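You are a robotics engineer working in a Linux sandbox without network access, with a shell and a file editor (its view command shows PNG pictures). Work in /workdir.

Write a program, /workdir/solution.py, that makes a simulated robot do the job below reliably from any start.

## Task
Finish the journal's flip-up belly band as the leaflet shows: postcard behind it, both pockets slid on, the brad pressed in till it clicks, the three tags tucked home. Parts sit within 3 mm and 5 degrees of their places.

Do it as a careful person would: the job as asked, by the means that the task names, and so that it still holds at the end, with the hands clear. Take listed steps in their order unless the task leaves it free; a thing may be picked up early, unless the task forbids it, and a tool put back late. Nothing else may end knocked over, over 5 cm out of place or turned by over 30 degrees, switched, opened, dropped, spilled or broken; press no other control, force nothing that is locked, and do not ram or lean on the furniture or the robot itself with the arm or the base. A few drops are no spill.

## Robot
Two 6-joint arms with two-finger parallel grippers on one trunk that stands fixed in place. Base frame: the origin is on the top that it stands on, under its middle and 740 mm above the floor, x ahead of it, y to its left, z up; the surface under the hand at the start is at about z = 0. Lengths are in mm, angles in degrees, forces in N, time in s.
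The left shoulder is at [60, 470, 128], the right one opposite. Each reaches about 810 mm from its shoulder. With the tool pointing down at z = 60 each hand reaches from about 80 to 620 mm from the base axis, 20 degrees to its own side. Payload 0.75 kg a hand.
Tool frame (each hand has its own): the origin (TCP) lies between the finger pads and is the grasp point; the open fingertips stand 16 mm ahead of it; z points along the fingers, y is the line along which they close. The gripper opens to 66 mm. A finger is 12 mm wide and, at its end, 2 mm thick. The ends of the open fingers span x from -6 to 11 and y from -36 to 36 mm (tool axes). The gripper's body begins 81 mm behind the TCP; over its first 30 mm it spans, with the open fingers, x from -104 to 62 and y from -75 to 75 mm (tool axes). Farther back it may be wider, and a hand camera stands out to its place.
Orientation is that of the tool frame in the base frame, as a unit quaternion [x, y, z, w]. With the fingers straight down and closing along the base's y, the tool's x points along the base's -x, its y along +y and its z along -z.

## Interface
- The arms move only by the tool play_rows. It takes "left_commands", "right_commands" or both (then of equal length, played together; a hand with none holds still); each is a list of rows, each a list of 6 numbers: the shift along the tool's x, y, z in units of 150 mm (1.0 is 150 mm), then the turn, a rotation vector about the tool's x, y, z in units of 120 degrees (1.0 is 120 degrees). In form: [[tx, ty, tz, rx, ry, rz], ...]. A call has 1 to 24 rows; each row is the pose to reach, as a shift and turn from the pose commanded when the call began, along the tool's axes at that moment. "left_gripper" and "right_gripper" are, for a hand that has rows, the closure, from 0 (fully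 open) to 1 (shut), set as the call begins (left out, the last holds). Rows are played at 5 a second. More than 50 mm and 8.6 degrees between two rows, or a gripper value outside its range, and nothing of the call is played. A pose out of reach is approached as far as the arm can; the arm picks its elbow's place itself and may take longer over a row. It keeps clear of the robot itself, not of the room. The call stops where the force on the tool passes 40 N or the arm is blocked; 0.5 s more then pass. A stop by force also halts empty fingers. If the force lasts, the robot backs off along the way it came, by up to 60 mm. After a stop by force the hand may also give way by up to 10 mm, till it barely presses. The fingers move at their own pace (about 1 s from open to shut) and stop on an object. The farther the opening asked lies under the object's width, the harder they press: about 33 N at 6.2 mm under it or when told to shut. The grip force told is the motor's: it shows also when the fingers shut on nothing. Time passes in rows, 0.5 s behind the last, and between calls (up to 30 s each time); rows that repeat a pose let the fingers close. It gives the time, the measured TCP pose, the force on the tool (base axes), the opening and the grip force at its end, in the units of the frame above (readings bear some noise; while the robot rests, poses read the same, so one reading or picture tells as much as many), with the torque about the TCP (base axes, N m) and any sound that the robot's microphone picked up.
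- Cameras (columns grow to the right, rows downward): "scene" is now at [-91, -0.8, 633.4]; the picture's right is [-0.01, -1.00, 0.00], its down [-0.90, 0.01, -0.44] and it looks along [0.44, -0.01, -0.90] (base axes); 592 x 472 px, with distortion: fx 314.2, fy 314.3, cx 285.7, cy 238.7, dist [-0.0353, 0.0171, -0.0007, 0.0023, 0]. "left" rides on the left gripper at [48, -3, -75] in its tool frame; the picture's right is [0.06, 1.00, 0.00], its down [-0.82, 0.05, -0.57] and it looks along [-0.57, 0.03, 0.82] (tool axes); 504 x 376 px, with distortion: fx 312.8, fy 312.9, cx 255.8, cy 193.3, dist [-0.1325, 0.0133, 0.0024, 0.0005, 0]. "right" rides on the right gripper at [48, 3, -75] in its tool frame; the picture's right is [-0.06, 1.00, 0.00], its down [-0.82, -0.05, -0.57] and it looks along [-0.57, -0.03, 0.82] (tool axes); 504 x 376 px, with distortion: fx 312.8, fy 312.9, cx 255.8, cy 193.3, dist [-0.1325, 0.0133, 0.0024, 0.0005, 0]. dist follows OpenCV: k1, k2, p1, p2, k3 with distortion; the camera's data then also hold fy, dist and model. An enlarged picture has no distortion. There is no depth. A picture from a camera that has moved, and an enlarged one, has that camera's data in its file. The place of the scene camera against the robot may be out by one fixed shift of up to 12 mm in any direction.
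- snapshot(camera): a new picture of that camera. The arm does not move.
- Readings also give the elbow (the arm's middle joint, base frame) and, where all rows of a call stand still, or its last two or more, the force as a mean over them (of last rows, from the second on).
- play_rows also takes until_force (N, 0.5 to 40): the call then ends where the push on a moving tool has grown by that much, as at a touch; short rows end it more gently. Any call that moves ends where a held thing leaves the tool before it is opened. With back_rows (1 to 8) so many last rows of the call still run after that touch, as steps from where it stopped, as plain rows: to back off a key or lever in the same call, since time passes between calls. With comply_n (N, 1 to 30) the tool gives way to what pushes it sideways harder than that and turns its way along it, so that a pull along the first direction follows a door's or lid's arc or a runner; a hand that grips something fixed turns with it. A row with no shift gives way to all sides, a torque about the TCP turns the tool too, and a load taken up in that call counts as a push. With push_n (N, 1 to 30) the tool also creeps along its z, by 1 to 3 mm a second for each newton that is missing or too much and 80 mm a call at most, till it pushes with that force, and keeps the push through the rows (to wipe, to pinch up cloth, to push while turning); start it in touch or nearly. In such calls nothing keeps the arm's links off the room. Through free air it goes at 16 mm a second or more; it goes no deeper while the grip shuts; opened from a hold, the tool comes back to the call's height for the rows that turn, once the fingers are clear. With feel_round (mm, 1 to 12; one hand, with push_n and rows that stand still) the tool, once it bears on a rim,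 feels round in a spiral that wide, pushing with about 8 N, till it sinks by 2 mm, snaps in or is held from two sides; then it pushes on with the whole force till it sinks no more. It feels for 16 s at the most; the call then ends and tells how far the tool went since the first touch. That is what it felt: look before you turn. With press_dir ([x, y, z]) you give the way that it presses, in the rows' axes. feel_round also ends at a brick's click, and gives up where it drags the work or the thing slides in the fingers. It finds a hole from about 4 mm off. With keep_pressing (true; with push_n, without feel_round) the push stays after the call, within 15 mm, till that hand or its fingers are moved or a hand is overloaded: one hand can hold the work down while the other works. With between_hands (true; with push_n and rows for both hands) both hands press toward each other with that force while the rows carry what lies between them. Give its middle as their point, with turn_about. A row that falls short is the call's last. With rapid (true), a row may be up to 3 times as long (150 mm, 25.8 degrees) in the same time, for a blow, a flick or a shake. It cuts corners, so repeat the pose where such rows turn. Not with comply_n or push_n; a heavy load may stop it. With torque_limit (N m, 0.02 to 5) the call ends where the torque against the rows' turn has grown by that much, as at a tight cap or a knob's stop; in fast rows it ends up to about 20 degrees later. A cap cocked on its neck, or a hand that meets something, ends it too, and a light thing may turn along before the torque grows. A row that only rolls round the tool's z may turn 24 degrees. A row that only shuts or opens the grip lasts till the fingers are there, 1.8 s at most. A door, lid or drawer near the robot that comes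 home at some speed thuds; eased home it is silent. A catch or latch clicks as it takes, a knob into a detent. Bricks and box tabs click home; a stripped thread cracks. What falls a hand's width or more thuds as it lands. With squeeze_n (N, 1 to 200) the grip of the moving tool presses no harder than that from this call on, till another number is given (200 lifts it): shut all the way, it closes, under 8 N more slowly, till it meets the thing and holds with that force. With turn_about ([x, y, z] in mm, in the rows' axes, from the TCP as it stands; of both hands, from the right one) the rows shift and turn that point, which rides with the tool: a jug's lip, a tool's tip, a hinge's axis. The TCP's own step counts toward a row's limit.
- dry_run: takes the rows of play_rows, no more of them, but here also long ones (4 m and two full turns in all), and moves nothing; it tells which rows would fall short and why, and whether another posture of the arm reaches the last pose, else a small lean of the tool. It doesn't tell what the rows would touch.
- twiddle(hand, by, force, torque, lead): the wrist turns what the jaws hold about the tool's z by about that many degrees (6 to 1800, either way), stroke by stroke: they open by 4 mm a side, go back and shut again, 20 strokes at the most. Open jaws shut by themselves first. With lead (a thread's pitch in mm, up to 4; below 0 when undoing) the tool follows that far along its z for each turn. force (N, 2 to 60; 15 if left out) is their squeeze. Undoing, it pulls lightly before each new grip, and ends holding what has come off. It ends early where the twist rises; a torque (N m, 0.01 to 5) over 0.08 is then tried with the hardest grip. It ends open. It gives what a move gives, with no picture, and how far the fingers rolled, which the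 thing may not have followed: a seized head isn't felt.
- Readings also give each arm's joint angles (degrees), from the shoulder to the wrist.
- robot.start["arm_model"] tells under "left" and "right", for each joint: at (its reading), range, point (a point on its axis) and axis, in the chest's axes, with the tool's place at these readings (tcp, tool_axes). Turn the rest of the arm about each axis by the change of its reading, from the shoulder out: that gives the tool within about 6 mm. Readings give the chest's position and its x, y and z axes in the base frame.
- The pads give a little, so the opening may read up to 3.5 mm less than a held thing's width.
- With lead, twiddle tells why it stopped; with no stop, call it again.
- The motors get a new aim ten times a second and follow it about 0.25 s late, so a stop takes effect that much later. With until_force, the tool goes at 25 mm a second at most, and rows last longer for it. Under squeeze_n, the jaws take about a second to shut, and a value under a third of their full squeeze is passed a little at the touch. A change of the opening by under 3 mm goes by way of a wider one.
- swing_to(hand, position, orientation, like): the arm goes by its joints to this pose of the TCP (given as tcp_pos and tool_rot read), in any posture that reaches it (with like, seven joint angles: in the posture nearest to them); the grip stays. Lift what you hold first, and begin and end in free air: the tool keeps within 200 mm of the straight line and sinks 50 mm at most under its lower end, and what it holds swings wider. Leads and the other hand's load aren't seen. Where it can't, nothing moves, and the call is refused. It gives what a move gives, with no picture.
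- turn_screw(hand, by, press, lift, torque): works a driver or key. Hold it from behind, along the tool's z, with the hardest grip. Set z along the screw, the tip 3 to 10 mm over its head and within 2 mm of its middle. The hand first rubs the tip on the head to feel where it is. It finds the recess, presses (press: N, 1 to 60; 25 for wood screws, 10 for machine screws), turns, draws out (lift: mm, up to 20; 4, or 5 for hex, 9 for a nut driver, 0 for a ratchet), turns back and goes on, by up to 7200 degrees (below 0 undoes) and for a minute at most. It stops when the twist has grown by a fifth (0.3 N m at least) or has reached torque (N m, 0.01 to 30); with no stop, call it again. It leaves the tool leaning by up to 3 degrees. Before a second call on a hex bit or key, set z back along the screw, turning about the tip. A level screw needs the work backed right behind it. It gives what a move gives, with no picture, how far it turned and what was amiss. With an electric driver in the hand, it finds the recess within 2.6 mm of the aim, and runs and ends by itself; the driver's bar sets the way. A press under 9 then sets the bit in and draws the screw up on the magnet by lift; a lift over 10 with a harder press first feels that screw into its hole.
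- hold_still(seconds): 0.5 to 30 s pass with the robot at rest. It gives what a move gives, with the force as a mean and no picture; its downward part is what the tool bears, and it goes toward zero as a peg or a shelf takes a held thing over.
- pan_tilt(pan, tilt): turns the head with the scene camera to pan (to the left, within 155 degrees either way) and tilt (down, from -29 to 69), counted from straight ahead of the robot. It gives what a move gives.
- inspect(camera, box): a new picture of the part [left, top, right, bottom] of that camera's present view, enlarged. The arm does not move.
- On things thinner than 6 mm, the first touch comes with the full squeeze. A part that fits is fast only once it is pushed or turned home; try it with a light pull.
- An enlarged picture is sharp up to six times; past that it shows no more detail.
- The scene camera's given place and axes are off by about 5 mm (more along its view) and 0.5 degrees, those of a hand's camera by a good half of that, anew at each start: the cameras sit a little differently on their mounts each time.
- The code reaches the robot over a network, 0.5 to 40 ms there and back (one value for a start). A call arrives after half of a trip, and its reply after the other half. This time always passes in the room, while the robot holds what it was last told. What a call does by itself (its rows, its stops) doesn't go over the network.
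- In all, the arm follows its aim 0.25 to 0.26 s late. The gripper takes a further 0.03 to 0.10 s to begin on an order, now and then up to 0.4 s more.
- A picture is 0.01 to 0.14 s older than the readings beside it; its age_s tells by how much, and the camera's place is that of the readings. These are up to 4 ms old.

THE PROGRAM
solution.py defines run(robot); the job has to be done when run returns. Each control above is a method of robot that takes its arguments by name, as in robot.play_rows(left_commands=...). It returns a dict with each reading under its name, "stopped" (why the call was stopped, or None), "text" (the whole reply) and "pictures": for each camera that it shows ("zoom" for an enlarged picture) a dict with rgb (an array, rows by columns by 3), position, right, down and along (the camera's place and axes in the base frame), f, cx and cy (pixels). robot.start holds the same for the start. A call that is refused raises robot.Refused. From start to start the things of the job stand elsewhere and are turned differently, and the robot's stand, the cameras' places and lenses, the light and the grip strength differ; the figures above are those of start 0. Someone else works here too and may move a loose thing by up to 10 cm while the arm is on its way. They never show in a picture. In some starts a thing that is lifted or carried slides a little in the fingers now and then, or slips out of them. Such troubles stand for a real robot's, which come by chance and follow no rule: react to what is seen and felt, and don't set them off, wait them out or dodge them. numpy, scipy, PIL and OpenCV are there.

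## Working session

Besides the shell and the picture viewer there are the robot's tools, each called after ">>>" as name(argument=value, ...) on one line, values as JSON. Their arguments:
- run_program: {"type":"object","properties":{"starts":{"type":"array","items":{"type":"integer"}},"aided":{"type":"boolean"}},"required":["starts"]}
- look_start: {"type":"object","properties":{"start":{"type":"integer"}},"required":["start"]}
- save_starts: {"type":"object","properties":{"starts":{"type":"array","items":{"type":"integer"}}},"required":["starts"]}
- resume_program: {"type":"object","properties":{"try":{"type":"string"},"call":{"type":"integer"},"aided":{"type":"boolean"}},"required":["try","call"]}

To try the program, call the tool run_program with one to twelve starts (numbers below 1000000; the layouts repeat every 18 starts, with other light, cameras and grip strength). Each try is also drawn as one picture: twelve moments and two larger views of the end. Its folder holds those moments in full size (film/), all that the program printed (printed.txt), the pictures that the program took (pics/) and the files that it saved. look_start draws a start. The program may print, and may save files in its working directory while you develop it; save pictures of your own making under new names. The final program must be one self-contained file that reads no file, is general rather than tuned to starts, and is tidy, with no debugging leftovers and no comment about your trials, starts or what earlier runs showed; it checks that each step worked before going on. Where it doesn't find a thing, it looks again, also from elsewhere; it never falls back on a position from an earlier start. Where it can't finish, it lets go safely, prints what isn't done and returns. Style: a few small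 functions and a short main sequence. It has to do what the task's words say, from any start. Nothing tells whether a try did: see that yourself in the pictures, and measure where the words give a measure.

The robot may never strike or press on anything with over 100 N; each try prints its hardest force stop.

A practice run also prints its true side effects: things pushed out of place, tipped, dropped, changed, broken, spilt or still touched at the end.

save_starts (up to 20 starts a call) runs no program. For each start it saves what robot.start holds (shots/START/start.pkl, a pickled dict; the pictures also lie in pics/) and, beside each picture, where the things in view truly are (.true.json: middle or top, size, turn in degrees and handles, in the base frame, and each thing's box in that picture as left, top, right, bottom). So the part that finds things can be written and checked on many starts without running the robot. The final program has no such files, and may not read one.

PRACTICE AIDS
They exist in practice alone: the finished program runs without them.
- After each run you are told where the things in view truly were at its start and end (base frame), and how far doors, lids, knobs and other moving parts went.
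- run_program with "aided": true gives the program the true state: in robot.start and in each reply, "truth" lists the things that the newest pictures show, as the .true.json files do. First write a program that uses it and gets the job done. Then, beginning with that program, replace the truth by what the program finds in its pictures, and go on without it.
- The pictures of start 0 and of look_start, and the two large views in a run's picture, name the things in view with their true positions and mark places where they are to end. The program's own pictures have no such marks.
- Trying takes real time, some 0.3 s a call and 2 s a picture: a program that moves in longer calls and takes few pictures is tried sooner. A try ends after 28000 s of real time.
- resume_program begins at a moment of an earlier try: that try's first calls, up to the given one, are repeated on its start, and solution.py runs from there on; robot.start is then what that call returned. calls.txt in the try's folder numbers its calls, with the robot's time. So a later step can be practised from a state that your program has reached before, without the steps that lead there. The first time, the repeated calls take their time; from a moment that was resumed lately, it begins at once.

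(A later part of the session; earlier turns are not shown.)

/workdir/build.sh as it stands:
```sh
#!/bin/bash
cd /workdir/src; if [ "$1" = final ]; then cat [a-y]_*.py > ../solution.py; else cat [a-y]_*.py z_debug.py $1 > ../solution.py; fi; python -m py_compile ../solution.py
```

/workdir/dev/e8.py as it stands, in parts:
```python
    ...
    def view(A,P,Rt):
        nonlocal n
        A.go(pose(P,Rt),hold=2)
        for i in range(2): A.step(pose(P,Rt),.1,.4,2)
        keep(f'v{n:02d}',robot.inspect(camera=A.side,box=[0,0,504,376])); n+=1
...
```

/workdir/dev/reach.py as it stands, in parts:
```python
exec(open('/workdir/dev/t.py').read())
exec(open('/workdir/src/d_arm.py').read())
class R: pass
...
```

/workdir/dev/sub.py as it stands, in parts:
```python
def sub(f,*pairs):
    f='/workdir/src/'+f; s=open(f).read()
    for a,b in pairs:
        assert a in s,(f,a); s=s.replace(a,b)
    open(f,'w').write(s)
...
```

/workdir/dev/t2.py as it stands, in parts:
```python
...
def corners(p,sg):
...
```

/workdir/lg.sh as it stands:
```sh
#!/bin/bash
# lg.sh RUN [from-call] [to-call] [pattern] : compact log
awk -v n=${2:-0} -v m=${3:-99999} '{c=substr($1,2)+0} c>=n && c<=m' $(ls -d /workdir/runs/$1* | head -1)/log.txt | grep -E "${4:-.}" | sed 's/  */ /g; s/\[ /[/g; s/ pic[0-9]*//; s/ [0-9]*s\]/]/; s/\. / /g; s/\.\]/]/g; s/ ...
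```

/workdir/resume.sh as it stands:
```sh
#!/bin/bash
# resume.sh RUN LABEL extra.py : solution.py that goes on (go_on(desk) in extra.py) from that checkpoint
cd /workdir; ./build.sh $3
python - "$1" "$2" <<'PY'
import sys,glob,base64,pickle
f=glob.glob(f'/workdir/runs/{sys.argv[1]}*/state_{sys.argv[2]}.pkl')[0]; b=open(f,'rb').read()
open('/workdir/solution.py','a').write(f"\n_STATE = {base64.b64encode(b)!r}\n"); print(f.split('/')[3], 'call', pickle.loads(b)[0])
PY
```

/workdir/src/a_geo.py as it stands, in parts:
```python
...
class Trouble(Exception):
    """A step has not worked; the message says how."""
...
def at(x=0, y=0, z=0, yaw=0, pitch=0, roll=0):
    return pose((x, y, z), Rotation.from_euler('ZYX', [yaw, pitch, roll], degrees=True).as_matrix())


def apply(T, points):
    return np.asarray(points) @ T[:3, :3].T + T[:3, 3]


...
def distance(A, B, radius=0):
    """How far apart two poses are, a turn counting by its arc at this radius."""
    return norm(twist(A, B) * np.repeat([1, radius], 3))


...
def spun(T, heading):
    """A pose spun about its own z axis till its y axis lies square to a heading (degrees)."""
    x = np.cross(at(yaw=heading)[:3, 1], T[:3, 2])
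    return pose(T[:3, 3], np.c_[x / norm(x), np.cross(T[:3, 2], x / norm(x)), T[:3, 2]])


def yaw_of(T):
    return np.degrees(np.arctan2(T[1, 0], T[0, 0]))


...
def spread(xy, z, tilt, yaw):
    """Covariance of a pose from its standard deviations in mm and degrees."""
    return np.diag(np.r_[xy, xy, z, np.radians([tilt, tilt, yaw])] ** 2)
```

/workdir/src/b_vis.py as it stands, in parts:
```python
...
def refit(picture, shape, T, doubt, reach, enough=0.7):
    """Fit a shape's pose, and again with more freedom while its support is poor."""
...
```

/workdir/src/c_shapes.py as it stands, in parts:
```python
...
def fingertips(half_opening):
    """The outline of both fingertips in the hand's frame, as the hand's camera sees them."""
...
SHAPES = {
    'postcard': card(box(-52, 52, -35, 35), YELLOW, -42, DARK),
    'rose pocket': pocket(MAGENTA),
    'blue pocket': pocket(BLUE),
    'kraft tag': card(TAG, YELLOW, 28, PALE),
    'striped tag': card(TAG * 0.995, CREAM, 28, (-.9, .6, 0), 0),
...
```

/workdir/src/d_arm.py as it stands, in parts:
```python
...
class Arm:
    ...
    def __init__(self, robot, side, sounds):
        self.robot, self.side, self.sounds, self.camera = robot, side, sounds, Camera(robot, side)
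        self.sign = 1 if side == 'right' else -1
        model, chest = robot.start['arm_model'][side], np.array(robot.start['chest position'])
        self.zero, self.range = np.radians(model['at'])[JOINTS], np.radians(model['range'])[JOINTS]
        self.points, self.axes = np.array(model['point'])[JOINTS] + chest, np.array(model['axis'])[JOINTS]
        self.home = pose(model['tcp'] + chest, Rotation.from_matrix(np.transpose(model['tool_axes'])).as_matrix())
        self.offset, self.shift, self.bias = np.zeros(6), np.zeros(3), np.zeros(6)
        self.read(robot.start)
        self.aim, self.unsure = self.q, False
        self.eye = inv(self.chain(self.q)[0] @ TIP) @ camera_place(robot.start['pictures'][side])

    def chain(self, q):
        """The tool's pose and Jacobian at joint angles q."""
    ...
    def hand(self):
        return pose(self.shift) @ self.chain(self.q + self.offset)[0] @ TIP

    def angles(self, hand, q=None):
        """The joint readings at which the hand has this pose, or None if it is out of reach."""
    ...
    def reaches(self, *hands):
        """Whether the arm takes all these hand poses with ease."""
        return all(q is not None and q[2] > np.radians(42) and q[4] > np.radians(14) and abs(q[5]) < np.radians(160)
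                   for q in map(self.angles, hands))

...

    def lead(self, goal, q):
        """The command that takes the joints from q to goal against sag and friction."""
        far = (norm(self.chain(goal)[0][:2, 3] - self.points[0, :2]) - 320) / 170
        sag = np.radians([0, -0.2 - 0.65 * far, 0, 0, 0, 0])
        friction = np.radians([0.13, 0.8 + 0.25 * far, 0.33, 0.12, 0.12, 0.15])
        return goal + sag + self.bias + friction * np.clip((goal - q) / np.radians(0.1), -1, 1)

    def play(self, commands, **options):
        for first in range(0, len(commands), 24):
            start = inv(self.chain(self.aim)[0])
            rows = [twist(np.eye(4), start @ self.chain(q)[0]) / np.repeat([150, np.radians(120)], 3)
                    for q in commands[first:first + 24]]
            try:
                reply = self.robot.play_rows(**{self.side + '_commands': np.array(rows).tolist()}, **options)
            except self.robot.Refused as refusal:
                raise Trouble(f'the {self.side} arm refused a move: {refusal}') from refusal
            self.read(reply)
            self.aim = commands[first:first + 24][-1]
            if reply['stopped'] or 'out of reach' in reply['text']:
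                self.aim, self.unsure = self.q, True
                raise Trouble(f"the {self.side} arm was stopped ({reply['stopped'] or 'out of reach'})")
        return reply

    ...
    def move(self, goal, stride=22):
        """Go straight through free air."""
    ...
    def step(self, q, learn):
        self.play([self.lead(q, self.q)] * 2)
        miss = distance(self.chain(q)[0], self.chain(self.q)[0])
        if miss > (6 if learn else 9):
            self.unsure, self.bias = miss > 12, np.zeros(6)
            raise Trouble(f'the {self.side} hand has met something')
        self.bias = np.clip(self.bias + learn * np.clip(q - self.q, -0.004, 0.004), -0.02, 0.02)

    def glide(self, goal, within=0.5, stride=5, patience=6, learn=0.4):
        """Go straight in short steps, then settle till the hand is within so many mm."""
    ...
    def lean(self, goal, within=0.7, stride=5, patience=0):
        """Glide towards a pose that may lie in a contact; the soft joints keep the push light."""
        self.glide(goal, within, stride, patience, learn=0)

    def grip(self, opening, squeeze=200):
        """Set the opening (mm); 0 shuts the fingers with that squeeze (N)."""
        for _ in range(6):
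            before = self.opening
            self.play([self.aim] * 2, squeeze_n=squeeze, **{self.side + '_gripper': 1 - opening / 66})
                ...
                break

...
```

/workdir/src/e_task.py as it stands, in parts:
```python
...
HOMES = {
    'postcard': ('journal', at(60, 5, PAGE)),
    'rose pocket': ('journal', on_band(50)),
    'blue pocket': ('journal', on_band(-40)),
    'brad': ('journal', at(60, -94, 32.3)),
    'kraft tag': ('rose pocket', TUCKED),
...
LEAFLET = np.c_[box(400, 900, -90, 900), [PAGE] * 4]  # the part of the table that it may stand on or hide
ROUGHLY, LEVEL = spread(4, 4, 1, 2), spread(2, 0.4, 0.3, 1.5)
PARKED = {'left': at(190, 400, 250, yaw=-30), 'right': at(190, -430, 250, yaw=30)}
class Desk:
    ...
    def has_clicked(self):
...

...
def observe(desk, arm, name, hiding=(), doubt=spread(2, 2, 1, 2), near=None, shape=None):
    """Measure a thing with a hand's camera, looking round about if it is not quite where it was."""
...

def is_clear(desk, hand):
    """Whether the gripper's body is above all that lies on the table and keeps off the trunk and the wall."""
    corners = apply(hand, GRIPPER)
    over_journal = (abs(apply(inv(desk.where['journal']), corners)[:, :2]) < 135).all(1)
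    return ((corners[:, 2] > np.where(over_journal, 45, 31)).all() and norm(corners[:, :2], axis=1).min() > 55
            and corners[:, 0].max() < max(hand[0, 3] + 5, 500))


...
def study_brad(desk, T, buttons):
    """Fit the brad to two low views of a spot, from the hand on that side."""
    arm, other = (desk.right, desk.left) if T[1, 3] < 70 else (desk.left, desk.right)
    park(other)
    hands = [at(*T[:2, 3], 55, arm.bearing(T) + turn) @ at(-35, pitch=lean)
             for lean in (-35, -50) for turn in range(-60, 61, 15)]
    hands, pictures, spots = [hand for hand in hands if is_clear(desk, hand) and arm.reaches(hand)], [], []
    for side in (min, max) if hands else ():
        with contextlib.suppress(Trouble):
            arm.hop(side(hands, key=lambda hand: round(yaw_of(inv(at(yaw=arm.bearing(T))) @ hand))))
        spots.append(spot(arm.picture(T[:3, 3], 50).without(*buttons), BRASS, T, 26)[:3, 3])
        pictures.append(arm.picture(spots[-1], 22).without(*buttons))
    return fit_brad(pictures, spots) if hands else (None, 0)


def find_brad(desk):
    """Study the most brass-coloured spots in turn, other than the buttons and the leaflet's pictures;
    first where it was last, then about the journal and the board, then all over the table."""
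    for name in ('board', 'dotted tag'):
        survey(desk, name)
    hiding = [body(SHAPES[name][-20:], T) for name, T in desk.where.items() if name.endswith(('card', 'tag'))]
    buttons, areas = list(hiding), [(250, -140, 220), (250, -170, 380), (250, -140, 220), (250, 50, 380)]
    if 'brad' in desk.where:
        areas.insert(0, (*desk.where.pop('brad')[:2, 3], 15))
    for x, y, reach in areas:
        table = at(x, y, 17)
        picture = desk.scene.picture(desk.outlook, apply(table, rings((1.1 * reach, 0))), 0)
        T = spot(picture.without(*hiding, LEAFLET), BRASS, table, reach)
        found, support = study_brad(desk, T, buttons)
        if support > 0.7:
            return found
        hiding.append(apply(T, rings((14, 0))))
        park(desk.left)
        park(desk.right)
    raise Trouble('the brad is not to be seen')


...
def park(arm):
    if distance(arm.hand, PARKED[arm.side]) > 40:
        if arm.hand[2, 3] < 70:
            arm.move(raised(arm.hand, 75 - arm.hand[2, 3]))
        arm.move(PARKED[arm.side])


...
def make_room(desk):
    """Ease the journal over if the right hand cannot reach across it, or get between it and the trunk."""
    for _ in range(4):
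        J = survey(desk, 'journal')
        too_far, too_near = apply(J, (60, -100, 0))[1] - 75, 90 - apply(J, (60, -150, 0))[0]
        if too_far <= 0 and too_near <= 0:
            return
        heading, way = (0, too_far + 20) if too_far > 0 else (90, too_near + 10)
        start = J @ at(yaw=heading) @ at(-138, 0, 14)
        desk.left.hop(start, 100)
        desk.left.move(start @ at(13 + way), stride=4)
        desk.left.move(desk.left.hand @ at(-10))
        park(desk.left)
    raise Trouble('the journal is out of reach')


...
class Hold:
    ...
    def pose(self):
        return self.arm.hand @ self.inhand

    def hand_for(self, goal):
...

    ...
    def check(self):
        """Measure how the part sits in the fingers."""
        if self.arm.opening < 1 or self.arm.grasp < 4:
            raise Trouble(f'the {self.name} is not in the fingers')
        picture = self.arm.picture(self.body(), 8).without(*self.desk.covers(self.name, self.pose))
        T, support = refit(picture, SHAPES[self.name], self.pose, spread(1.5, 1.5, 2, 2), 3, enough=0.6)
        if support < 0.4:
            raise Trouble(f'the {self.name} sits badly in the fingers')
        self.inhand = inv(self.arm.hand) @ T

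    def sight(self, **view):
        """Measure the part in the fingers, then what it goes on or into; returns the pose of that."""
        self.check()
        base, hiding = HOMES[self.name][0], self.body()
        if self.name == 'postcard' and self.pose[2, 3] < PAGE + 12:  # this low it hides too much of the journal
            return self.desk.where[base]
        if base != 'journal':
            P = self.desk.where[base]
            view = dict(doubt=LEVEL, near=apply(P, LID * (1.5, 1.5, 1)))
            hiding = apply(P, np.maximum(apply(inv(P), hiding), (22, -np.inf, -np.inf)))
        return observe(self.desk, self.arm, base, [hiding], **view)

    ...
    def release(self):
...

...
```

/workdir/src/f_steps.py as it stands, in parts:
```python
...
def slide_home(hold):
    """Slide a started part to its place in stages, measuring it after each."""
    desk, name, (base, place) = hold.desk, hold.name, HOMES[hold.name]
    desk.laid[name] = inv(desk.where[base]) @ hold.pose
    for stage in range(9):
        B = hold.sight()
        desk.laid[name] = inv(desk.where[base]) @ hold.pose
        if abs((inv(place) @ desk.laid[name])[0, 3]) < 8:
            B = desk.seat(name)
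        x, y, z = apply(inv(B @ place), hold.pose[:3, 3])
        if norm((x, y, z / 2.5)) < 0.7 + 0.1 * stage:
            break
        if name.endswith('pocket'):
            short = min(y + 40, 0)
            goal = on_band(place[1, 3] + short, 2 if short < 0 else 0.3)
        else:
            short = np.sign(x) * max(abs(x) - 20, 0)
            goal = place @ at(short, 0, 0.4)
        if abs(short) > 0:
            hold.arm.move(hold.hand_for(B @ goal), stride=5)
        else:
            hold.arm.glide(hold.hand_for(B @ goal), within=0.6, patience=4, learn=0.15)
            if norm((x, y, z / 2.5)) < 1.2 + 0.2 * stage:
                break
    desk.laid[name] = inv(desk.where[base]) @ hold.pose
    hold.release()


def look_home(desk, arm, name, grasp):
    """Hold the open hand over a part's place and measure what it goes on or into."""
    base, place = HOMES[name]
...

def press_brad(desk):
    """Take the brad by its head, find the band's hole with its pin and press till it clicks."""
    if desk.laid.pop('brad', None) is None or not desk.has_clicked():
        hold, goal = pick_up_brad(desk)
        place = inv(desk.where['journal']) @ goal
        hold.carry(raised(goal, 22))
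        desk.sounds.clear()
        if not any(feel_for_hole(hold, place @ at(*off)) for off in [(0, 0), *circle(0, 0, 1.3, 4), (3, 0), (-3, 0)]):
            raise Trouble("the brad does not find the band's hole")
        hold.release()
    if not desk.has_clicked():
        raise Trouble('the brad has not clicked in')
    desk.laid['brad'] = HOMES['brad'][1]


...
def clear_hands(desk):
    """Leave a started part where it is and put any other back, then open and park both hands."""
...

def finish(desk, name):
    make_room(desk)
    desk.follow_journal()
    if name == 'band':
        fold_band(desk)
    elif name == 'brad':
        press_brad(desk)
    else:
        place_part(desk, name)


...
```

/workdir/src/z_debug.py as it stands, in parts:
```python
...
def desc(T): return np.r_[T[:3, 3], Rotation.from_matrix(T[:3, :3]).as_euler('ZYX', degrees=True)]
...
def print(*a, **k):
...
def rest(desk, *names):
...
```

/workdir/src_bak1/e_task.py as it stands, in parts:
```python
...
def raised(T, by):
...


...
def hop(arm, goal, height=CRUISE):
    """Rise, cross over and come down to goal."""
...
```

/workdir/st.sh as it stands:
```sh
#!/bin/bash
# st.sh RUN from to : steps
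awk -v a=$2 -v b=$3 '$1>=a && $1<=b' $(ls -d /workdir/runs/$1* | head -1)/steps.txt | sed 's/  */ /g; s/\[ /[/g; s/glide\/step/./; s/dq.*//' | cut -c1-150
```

View /workdir/pics/a.png

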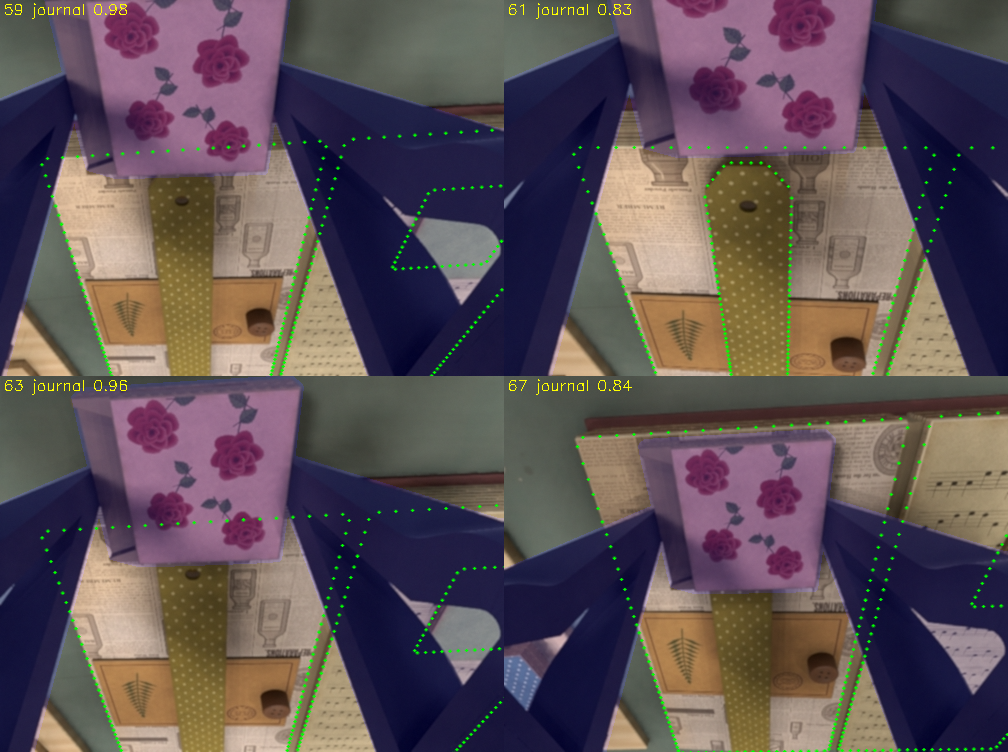

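```bash
cd /workdir; cat dev/sub.py; cat > dev/e51.py <<'E'
from sub import *
D,E,F='d_arm.py','e_task.py','f_steps.py'
sub(D,
("""        self.aim, self.unsure = self.q, False
""","""        self.aim, self.unsure = self.q - np.radians([0, 0.4, 0, 0, 0, 0]) * max(self.stretch(self.q), 0), False
"""),
("""    def lead(self, goal, q):
        \"\"\"The command that takes the joints from q to goal against sag and friction.\"\"\"
        far = (norm(self.chain(goal)[0][:2, 3] - self.points[0, :2]) - 320) / 170
        sag = np.radians([0, -0.2 - 0.65 * far, 0, 0, 0, 0])
        friction = np.radians([0.13, 0.8 + 0.25 * far, 0.33, 0.12, 0.12, 0.15])
""","""    def stretch(self, q):
        \"\"\"How far out the wrist is: about 0 at half the reach, 1.5 at the full one.\"\"\"
        return (norm(apply(self.chain(q)[0], (0, 0, -200))[:2] - self.points[0, :2]) - 320) / 170

    def lead(self, goal, q):
        \"\"\"The command that takes the joints from q to goal against sag and friction.\"\"\"
        sag = np.radians([0, -0.37 - 0.55 * self.stretch(goal), 0, 0, 0, 0])
        friction = np.radians([0.13, 0.9 + 0.22 * self.stretch(goal), 0.33, 0.12, 0.12, 0.15])
"""),
("""    def play(self, commands, **options):
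        for first""","""    def play(self, commands, **options):
        \"\"\"Send joint commands as rows, with more put in where a row would be too long.\"\"\"
        commands = [q for a, b in zip([self.aim, *commands], commands)
                    for q in np.linspace(a, b, int(distance(self.chain(a)[0], self.chain(b)[0], 330) / 47) + 2)[1:]]
        for first"""),
("""        self.play([self.lead(q, self.q)] * 2)
        miss = distance(self.chain(q)[0], self.chain(self.q)[0])
        if miss > (6 if learn else 9):
            self.unsure, self.bias = miss > 12, np.zeros(6)
""","""        way = self.chain(q)[0][:3, 3] - self.chain(self.q)[0][:3, 3]
        self.play([self.lead(q, self.q)] * 2)
        miss = self.chain(q)[0][:3, 3] - self.chain(self.q)[0][:3, 3]
        if norm(miss) > (5.5 if learn and miss @ way > 0 else 8) + 1.5 * self.stretch(q):
            self.unsure, self.bias = norm(miss) > 13, np.zeros(6)
"""))
sub(E,
("ROUGHLY, LEVEL = spread(4, 4, 1, 2), spread(2, 0.4, 0.3, 1.5)","ROUGHLY, LEVEL, FLAT = spread(4, 4, 1, 2), spread(2, 0.4, 0.3, 1.5), spread(2, 2, 0.03, 2)"),
("""    hands, pictures, spots = [hand for hand in hands if is_clear(desk, hand) and arm.reaches(hand)], [], []
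""","""    hands, pictures, spots = [hand for hand in hands if is_clear(desk, hand) and arm.reaches(hand)], [], []
    hands = [hand for hand in hands if not is_over_journal(desk, 0.75 * T + 0.25 * hand @ arm.eye)] or hands
"""),
("""def is_clear(desk, hand):""","""def is_over_journal(desk, points, margin=0):
    return (abs(apply(inv(desk.where['journal']), points)[..., :2]) < 120 + margin).all(-1)


def is_clear(desk, hand):"""),
("""    over_journal = (abs(apply(inv(desk.where['journal']), corners)[:, :2]) < 135).all(1)
    return ((corners[:, 2] > np.where(over_journal, 45, 31)).all() and norm(corners[:, :2], axis=1).min() > 55
            and corners[:, 0].max() < max(hand[0, 3] + 5, 500))
""","""    return ((corners[:, 2] > np.where(is_over_journal(desk, corners, 15), 45, 31)).all()
            and norm(corners[:, :2], axis=1).min() > 55 and corners[:, 0].max() < max(hand[0, 3] + 5, 500))
"""),
("""    hands = [hand for hand in hands if not is_over_journal(desk, 0.75 * T + 0.25 * hand @ arm.eye)] or hands
""","""    if not is_over_journal(desk, T[:3, 3], -8):  # the journal hides what lies close beside it
        hands = [hand for hand in hands if not is_over_journal(desk, (3 * T + hand @ arm.eye)[:3, 3] / 4)] or hands
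"""),
("""        if support > 0.7:
            return found
""","""        if support > 0.7 or support > 0.55 and distance(found, desk.where['journal'] @ HOMES['brad'][1]) < 5:
            return found
"""),
("""    if distance(arm.hand, PARKED[arm.side]) > 40:
        if arm.hand[2, 3] < 70:
            arm.move(raised(arm.hand, 75 - arm.hand[2, 3]))
        arm.move(PARKED[arm.side])
""","""    \"\"\"Take a hand out of the way; by the joints, shoulder first, if it can't go straight.\"\"\"
    if distance(arm.hand, PARKED[arm.side]) > 40:
        try:
            if arm.hand[2, 3] < 70:
                arm.move(raised(arm.hand, 75 - arm.hand[2, 3]))
            arm.move(PARKED[arm.side])
        except Trouble:
            arm.play([arm.q - np.radians([0, 14, 0, 0, 0, 0]), arm.angles(PARKED[arm.side])])
            arm.move(PARKED[arm.side])
"""),
("(0, too_far + 20) if too_far > 0 else (90, too_near + 10)","(0, too_far + 12) if too_far > 0 else (90, too_near + 8)"),
("start @ at(13 + way)","start @ at(23 + way)"),
("""        T, support = refit(picture, SHAPES[self.name], self.pose, spread(1.5, 1.5, 2, 2), 3, enough=0.6)
""","""        doubt = spread(1.5, 1.5, 2, 2)
        if self.name == 'brad':  # it can only turn between the pads, and that shows only from its side
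            eye, axis = apply(inv(self.inhand), self.arm.eye[:3, 3]), self.arm.hand[:3, 1]
            doubt[3:, 3:] *= 1e-4
            doubt[3:, 3:] += np.radians(2) ** 2 * np.outer(axis, axis) * (norm(eye[:2]) > 0.6 * abs(eye[2]))
        T, support = refit(picture, SHAPES[self.name], self.pose, doubt, 3, enough=0.6)
"""),
("""        if base != 'journal':
            P = self.desk.where[base]
""","""        view['doubt'] = FLAT  # too few of the journal's edges show past the hand to tell its tilt
        if base != 'journal':
            P = self.desk.where[base]
"""))
sub(F,
("""    desk.laid[name] = inv(desk.where[base]) @ hold.pose
    for stage in range(9):
        B = hold.sight()
        desk.laid[name] = inv(desk.where[base]) @ hold.pose
""","""    desk.laid[name], start = inv(desk.where[base]) @ hold.pose, desk.where[base]
    for stage in range(9):
        B = hold.sight()
        desk.laid[name] = inv(B) @ hold.pose
        if distance(B, start, 100) > 20:
            raise Trouble(f'the {name} drags the {base} along')
"""),
("""def press_brad(desk):""","""def press_on_head(desk, arm):
    \"\"\"Press the brad, which stands in the hole below the hand, with the shut fingertips.\"\"\"
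    hole = observe(desk, arm, 'journal', doubt=FLAT) @ HOMES['brad'][1]
    desk.where['brad'] = spun(hole, yaw_of(arm.hand))
    if distance(observe(desk, arm, 'brad'), hole) < 4:
        top = pose(hole[:3, 3] + (0, 0, 7), arm.hand[:3, :3]) @ at(4 * np.sign(arm.hand[2, 0]))
        arm.grip(0)
        arm.glide(raised(top, 5))
        for depth in range(0, 9, 2):
            if not desk.has_clicked():
                arm.lean(raised(top, -depth), stride=20)
        arm.move(raised(arm.hand, 20))


def press_brad(desk):"""),
("""        hold.release()
    if not desk.has_clicked():
""","""        hold.release()
        if not desk.has_clicked():
            press_on_head(desk, hold.arm)
    if not desk.has_clicked():
"""),
("""def finish(desk, name):
    make_room""","""def finish(desk, name):
    clear_hands(desk)
    make_room"""))
E
cp -r src src_bak5; cd dev && python e51.py && cd .. && ./build.sh && echo ok
```

```text
def sub(f,*pairs):
    f='/workdir/src/'+f; s=open(f).read()
    for a,b in pairs:
        assert a in s,(f,a); s=s.replace(a,b)
    open(f,'w').write(s)
def between(f,a,b,new):
    f='/workdir/src/'+f; s=open(f).read(); i=s.index(a); j=s.index(b,i) if b else len(s); open(f,'w').write(s[:i]+new+s[j:])
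ok
```

```bash
cd /workdir/dev; python - <<'E'
from sub import *
sub('e_task.py',("            arm.play([arm.q - np.radians([0, 14, 0, 0, 0, 0]), arm.angles(PARKED[arm.side])])\n","            arm.play(np.linspace(arm.q - np.radians([0, 14, 0, 0, 0, 0]), arm.angles(PARKED[arm.side]), 40))\n"))
E
cd ..; cat src/x1.py src/x3.py; cat > src/x4.py <<'E'
def feel_for_hole(hold, place):
    arm = hold.arm
    arm.glide(hold.hand_for(hold.sight() @ place @ at(z=15)), within=1)
    hole = hold.sight() @ place
    arm.glide(hold.hand_for(raised(hole, 12)))
    for height in range(9, 0, -2):
        arm.lean(hold.hand_for(raised(hole, height)), stride=20)
    return True
def go_on(desk):
    rest(desk, 'brad')
    arm = desk.right
    arm.hop(at(300, -20, 60, 60, -20))
    path = arm.path
    def bad(*a, **k):
        arm.path = path; raise Trouble('test')
    arm.path = bad
    park(arm); print(desc(arm.hand))
E
./resume.sh 050_start8 rose2 x4.py
```

```text
def go_on(desk):
    for arm in (desk.left, desk.right):
        arm.read(desk.robot.start); arm.aim = arm.q; arm.unsure = True
    rest(desk, 'brad')

DROPS = ['brad'] * 3; STEPS = ['postcard', 'band', 'rose pocket', 'blue pocket', 'brad']
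_a2 = attempt
def attempt(*a): return _a2(*a) or _a2(*a)
050_start8 call 352
```

>>> resume_program(try="050_start8", call=352, aided=true)

```text
start 8: the program ran to its end; ended at 461 s after 80 calls; force stops 0; side effects: none; picture: runs/051_start8/film.png
truly, at the start (base frame, mm): open journal middle [247.0, 94.0, 14.0], turned -61.0 degrees; fern postcard middle [181.0, -182.0, 20.0], turned -88.0 degrees; rose pocket middle [341.0, -146.0, 20.0], turned -88.0 degrees; blue pocket middle [261.0, -149.0, 20.0], turned -88.0 degrees; kraft button tag middle [359.0, -251.0, 20.0], turned -88.0 degrees; striped button tag middle [301.0, -253.0, 20.0], turned -88.0 degrees; dotted button tag middle [243.0, -255.0, 20.0], turned -88.0 degrees; brass brad middle [173.0, -282.0, 20.0], turned -88.0 degrees; belly band middle [378.0, 98.0, 132.0], turned to 97.0 degrees (shut 0.0, open 150.0); ephemera board middle [264.0, -209.0, 10.0], turned -88.0 degrees; belly band leaflet middle [525.0, 260.0, 133.0], turned -90.0 degrees
truly, at the end (base frame, mm): open journal middle [248.0, 103.0, 14.0], turned -61.0 degrees; fern postcard middle [280.0, 51.0, 27.0], turned -63.0 degrees; rose pocket middle [321.0, 75.0, 29.0], turned -61.0 degrees; blue pocket middle [240.0, 31.0, 29.0], turned -61.0 degrees; kraft button tag middle [359.0, -250.0, 20.0], turned -88.0 degrees; striped button tag middle [301.0, -252.0, 20.0], turned -88.0 degrees; dotted button tag middle [244.0, -254.0, 20.0], turned -88.0 degrees; brass brad middle [195.0, 5.0, 29.0], turned -64.0 degrees; pink toddler t-shirt middle [288.0, 555.0, 23.0]; ephemera board middle [264.0, -208.0, 10.0], turned -88.0 degrees; belly band leaflet middle [525.0, 260.0, 133.0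], turned -90.0 degrees; belly band middle [276.0, 50.0, 28.0], turned to -0.0 degrees (shut 0.0, open 150.0)
truly, parts that move: belly band turns from 0 (shut) to 150 (open) degrees: 97 at the start, -0 to 97.1 on the way, -0 at the end
[ 189.34 -427.25  250.67   30.51   -0.83    0.46]
END fern 1.0,-2.2,0,-2; rose -0.1,0.3,0,0; blue -0.9,-1.9,0,0; brass 0.0,0.1,0,0; kraft -; striped -; dotted - calls 431
```

```bash
cd /workdir; ./lg.sh 051_start8 0 9999 'rel |PRINT|NOTE|BRAD|brad' | tail -22; ./st.sh 051_start8 405 440
```

```text
[369] fit3 fit_brad sup 0.77 at [-0 0 0.1 -4.5 0.6 -0.4] d [-0 0 0.1 -0.3 0.6 -4.5]
[369] BRAD 2 sup 0.85 (array([174.9, -278.4, 24.7]), 1, 26)
[373] fit4 observe brad sup 0.53 at [174.9 -280.1 24.4 45 0.6 0.3] d [-0 -1.6 -0.2 0 -0 -0 ]
[373] fit5 observe brad sup 0.81 at [176.2 -278.8 21.5 44.9 0.8 0 ] d [1.3 -0.3 -3.1 -0.2 -0.1 -0.1]
[373] fit6 observe brad sup 0.81 at [176.6 -278.4 20.7 44.9 0.9 -0 ] d [0.4 0.4 -0.9 -0.1 0 -0 ]
[375] fit7 observe brad sup 0.97 at [177.1 -277.7 20.2 44.9 0.9 -0.1] d [0.5 0.7 -0.5 -0 -0 -0 ]
[390] true brass brad [175.0, -282.0, 41.0] -91.0 2 [30.0, 52.0]
[390] fit8 check brad sup 0.86 at [178.2 -277.2 41.7 43.6 1.2 0.1] d [0.1 -0.1 0.6 -0.7 0.8 0 ]
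[394] true brass brad [193.0, 1.0, 51.0] -61.0 2 [40.0, 62.0]
[394] fit9 check brad sup 0.90 at [197 6.5 52.8 73.6 0.1 0.1] d [-0.1 -0.3 0.3 0.2 -0 -0 ]
[395] rel brad [1.5 -2.4 21 134.9 0.1 0.1] feel_for_hole
[398] true brass brad [194.0, 3.0, 44.0] -61.0 1 [33.0, 55.0]
[398] fit11 check brad sup 0.68 at [198.3 7.5 46.7 73.6 -0.1 -0.2] d [-0.2 -0.6 0.5 0.3 -0.1 0 ]
[399] rel brad [1.1 -1.1 14.8 134.9 -0.1 -0.1] feel_for_hole
[411] true brass brad [195.0, 6.0, 30.0] -64.0 0 [19.0, 40.0]
[412] fit14 observe brad sup 0.77 at [199.2 10.9 31.6 73.5 0 -0.1] d [0.5 2.1 -0.4 -0.1 -0 -0 ]
[422] NOTE {'heard': 'snap'}
[426] CHECKPOINT brad
[431] PRINT [189.34 -427.25 250.67 30.51 -0.83 0.46]
[431] PRINT END fern 1.0,-2.2,0,-2; rose -0.1,0.3,0,0; blue -0.9,-1.9,0,0; brass 0.0,0.1,0,0; kraft -; striped -; dotted - calls 4
405 r . at [199.2 10.5 37.9 73.6 -21.4 -0.1] w 14.2 g 32 F [1.5 0.6 2. ] err [0.1 -0.1 1.5] 
406 r . at [199.4 10.5 36.1 73.6 -21.4 -0.1] w 14.2 g 33 F [-0.2 1.8 2.6] err [0.4 -0.1 1.7] 
407 r . at [199.4 10.5 34.4 73.5 -21.6 0. ] w 14.2 g 33 F [1.1 2.7 2.5] err [0.4 -0.1 1.9] 
408 r release/grip at [199.2 10. 33.5 73.5 -21.4 0. ] w 28.2 g 0 F [-0.3 -0.4 1.4]
409 r release/move at [198.3 9.7 57. 73.6 -21.1 0.1] w 28.2 g 0 F [0. 0.9 -2.1]
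410 r release/grip at [198.4 10. 58.8 73.6 -21.3 0.1] w 65.8 g 0 F [0.8 3.1 -1.2]
413 r press_on_head/grip at [199.2 9.8 59.4 73.8 -21.3 -0.2] w 0.0 g 23 F [0.4 1.1 -2.9]
414 r . at [198.4 9.6 54.5 73.8 -21.2 -0. ] w 0.0 g 23 F [0.2 -0.7 2.4] err [-1. -1.1 -0.2] 
415 r . at [199.3 10.6 50. 73.5 -21.2 -0.1] w 0.0 g 24 F [-2.1 -3.2 1.7] err [-0.3 -1. -0.1] 
416 r . at [199.3 11.3 44.1 73.5 -20.9 0.2] w 0.0 g 23 F [-2. -3.6 1.5] err [-0.4 -1.1 -1.4] 
417 r . at [199.6 12.1 44.5 73.5 -21.1 0.2] w 0.0 g 23 F [1.2 3.1 -0.7] err [-0.1 -0.4 -1. ] 
418 r . at [199.6 12.1 44.9 73.5 -21.2 0.2] w 0.0 g 23 F [1.5 2.9 -0.6] err [-0.1 -0.3 -0.6] 
419 r . at [200.1 12.2 45.1 73.6 -21.2 0.1] w 0.0 g 23 F [1.6 2. -1.4] err [0.4 -0.2 -0.4] 
420 r . at [199.7 12.7 45.3 73.6 -21.4 -0. ] w 0.0 g 23 F [1.2 2.4 -1. ] err [0. 0.3 -0.1] 
421 r . at [199.1 13.6 42.3 73.7 -21.5 0.1] w 0.0 g 23 F [-1.1 0. 2.7] err [-0.6 1.2 1.8] 
422 r . at [199.3 14. 41.1 73.5 -21.9 0.1] w 0.0 g 24 F [-1.1 -2.2 10.6] err [-0.4 1.6 2.7] 
423 r press_on_head/move at [200.5 15. 60.7 73.6 -22.1 -0.2] w 0.0 g 23 F [0.1 0.1 -2.5]
424 r clear_hands/grip at [200.1 15.2 62.6 73.4 -22. -0. ] w 65.6 g 0 F [0. 1.4 -1.9]
425 r park/move at [201. 16.4 73.4 73.1 -22.2 -0. ] w 65.6 g 0 F [0.3 0. -2.7]
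426 r park/move at [186.9 -426.6 247. 30.6 -0.9 0.8] w 65.6 g 0 F [0.1 0.5 -1.5]
427 r hop/move at [298.5 -20.8 73.4 59.8 -19.9 0.2] w 65.6 g 0 F [-1.8 -3.7 0.6]
428 r hop/move at [298.6 -20.2 60.5 60.1 -20.1 0.1] w 65.6 g 0 F [0.1 0.8 0.9]
430 r go_on/park at [191.7 -428.7 249.5 29.9 -0.4 0.1] w 65.6 g 0 F [2.6 1. 1.6]
431 r park/move at [189.3 -427.2 250.7 30.5 -0.8 0.5] w 65.6 g 0 F [1.4 1.3 0.9]
```

```bash
cd /workdir; ./build.sh; df -h . | tail -1
```

```text
/dev/vda        252G  6.6G   75G   9% /
```

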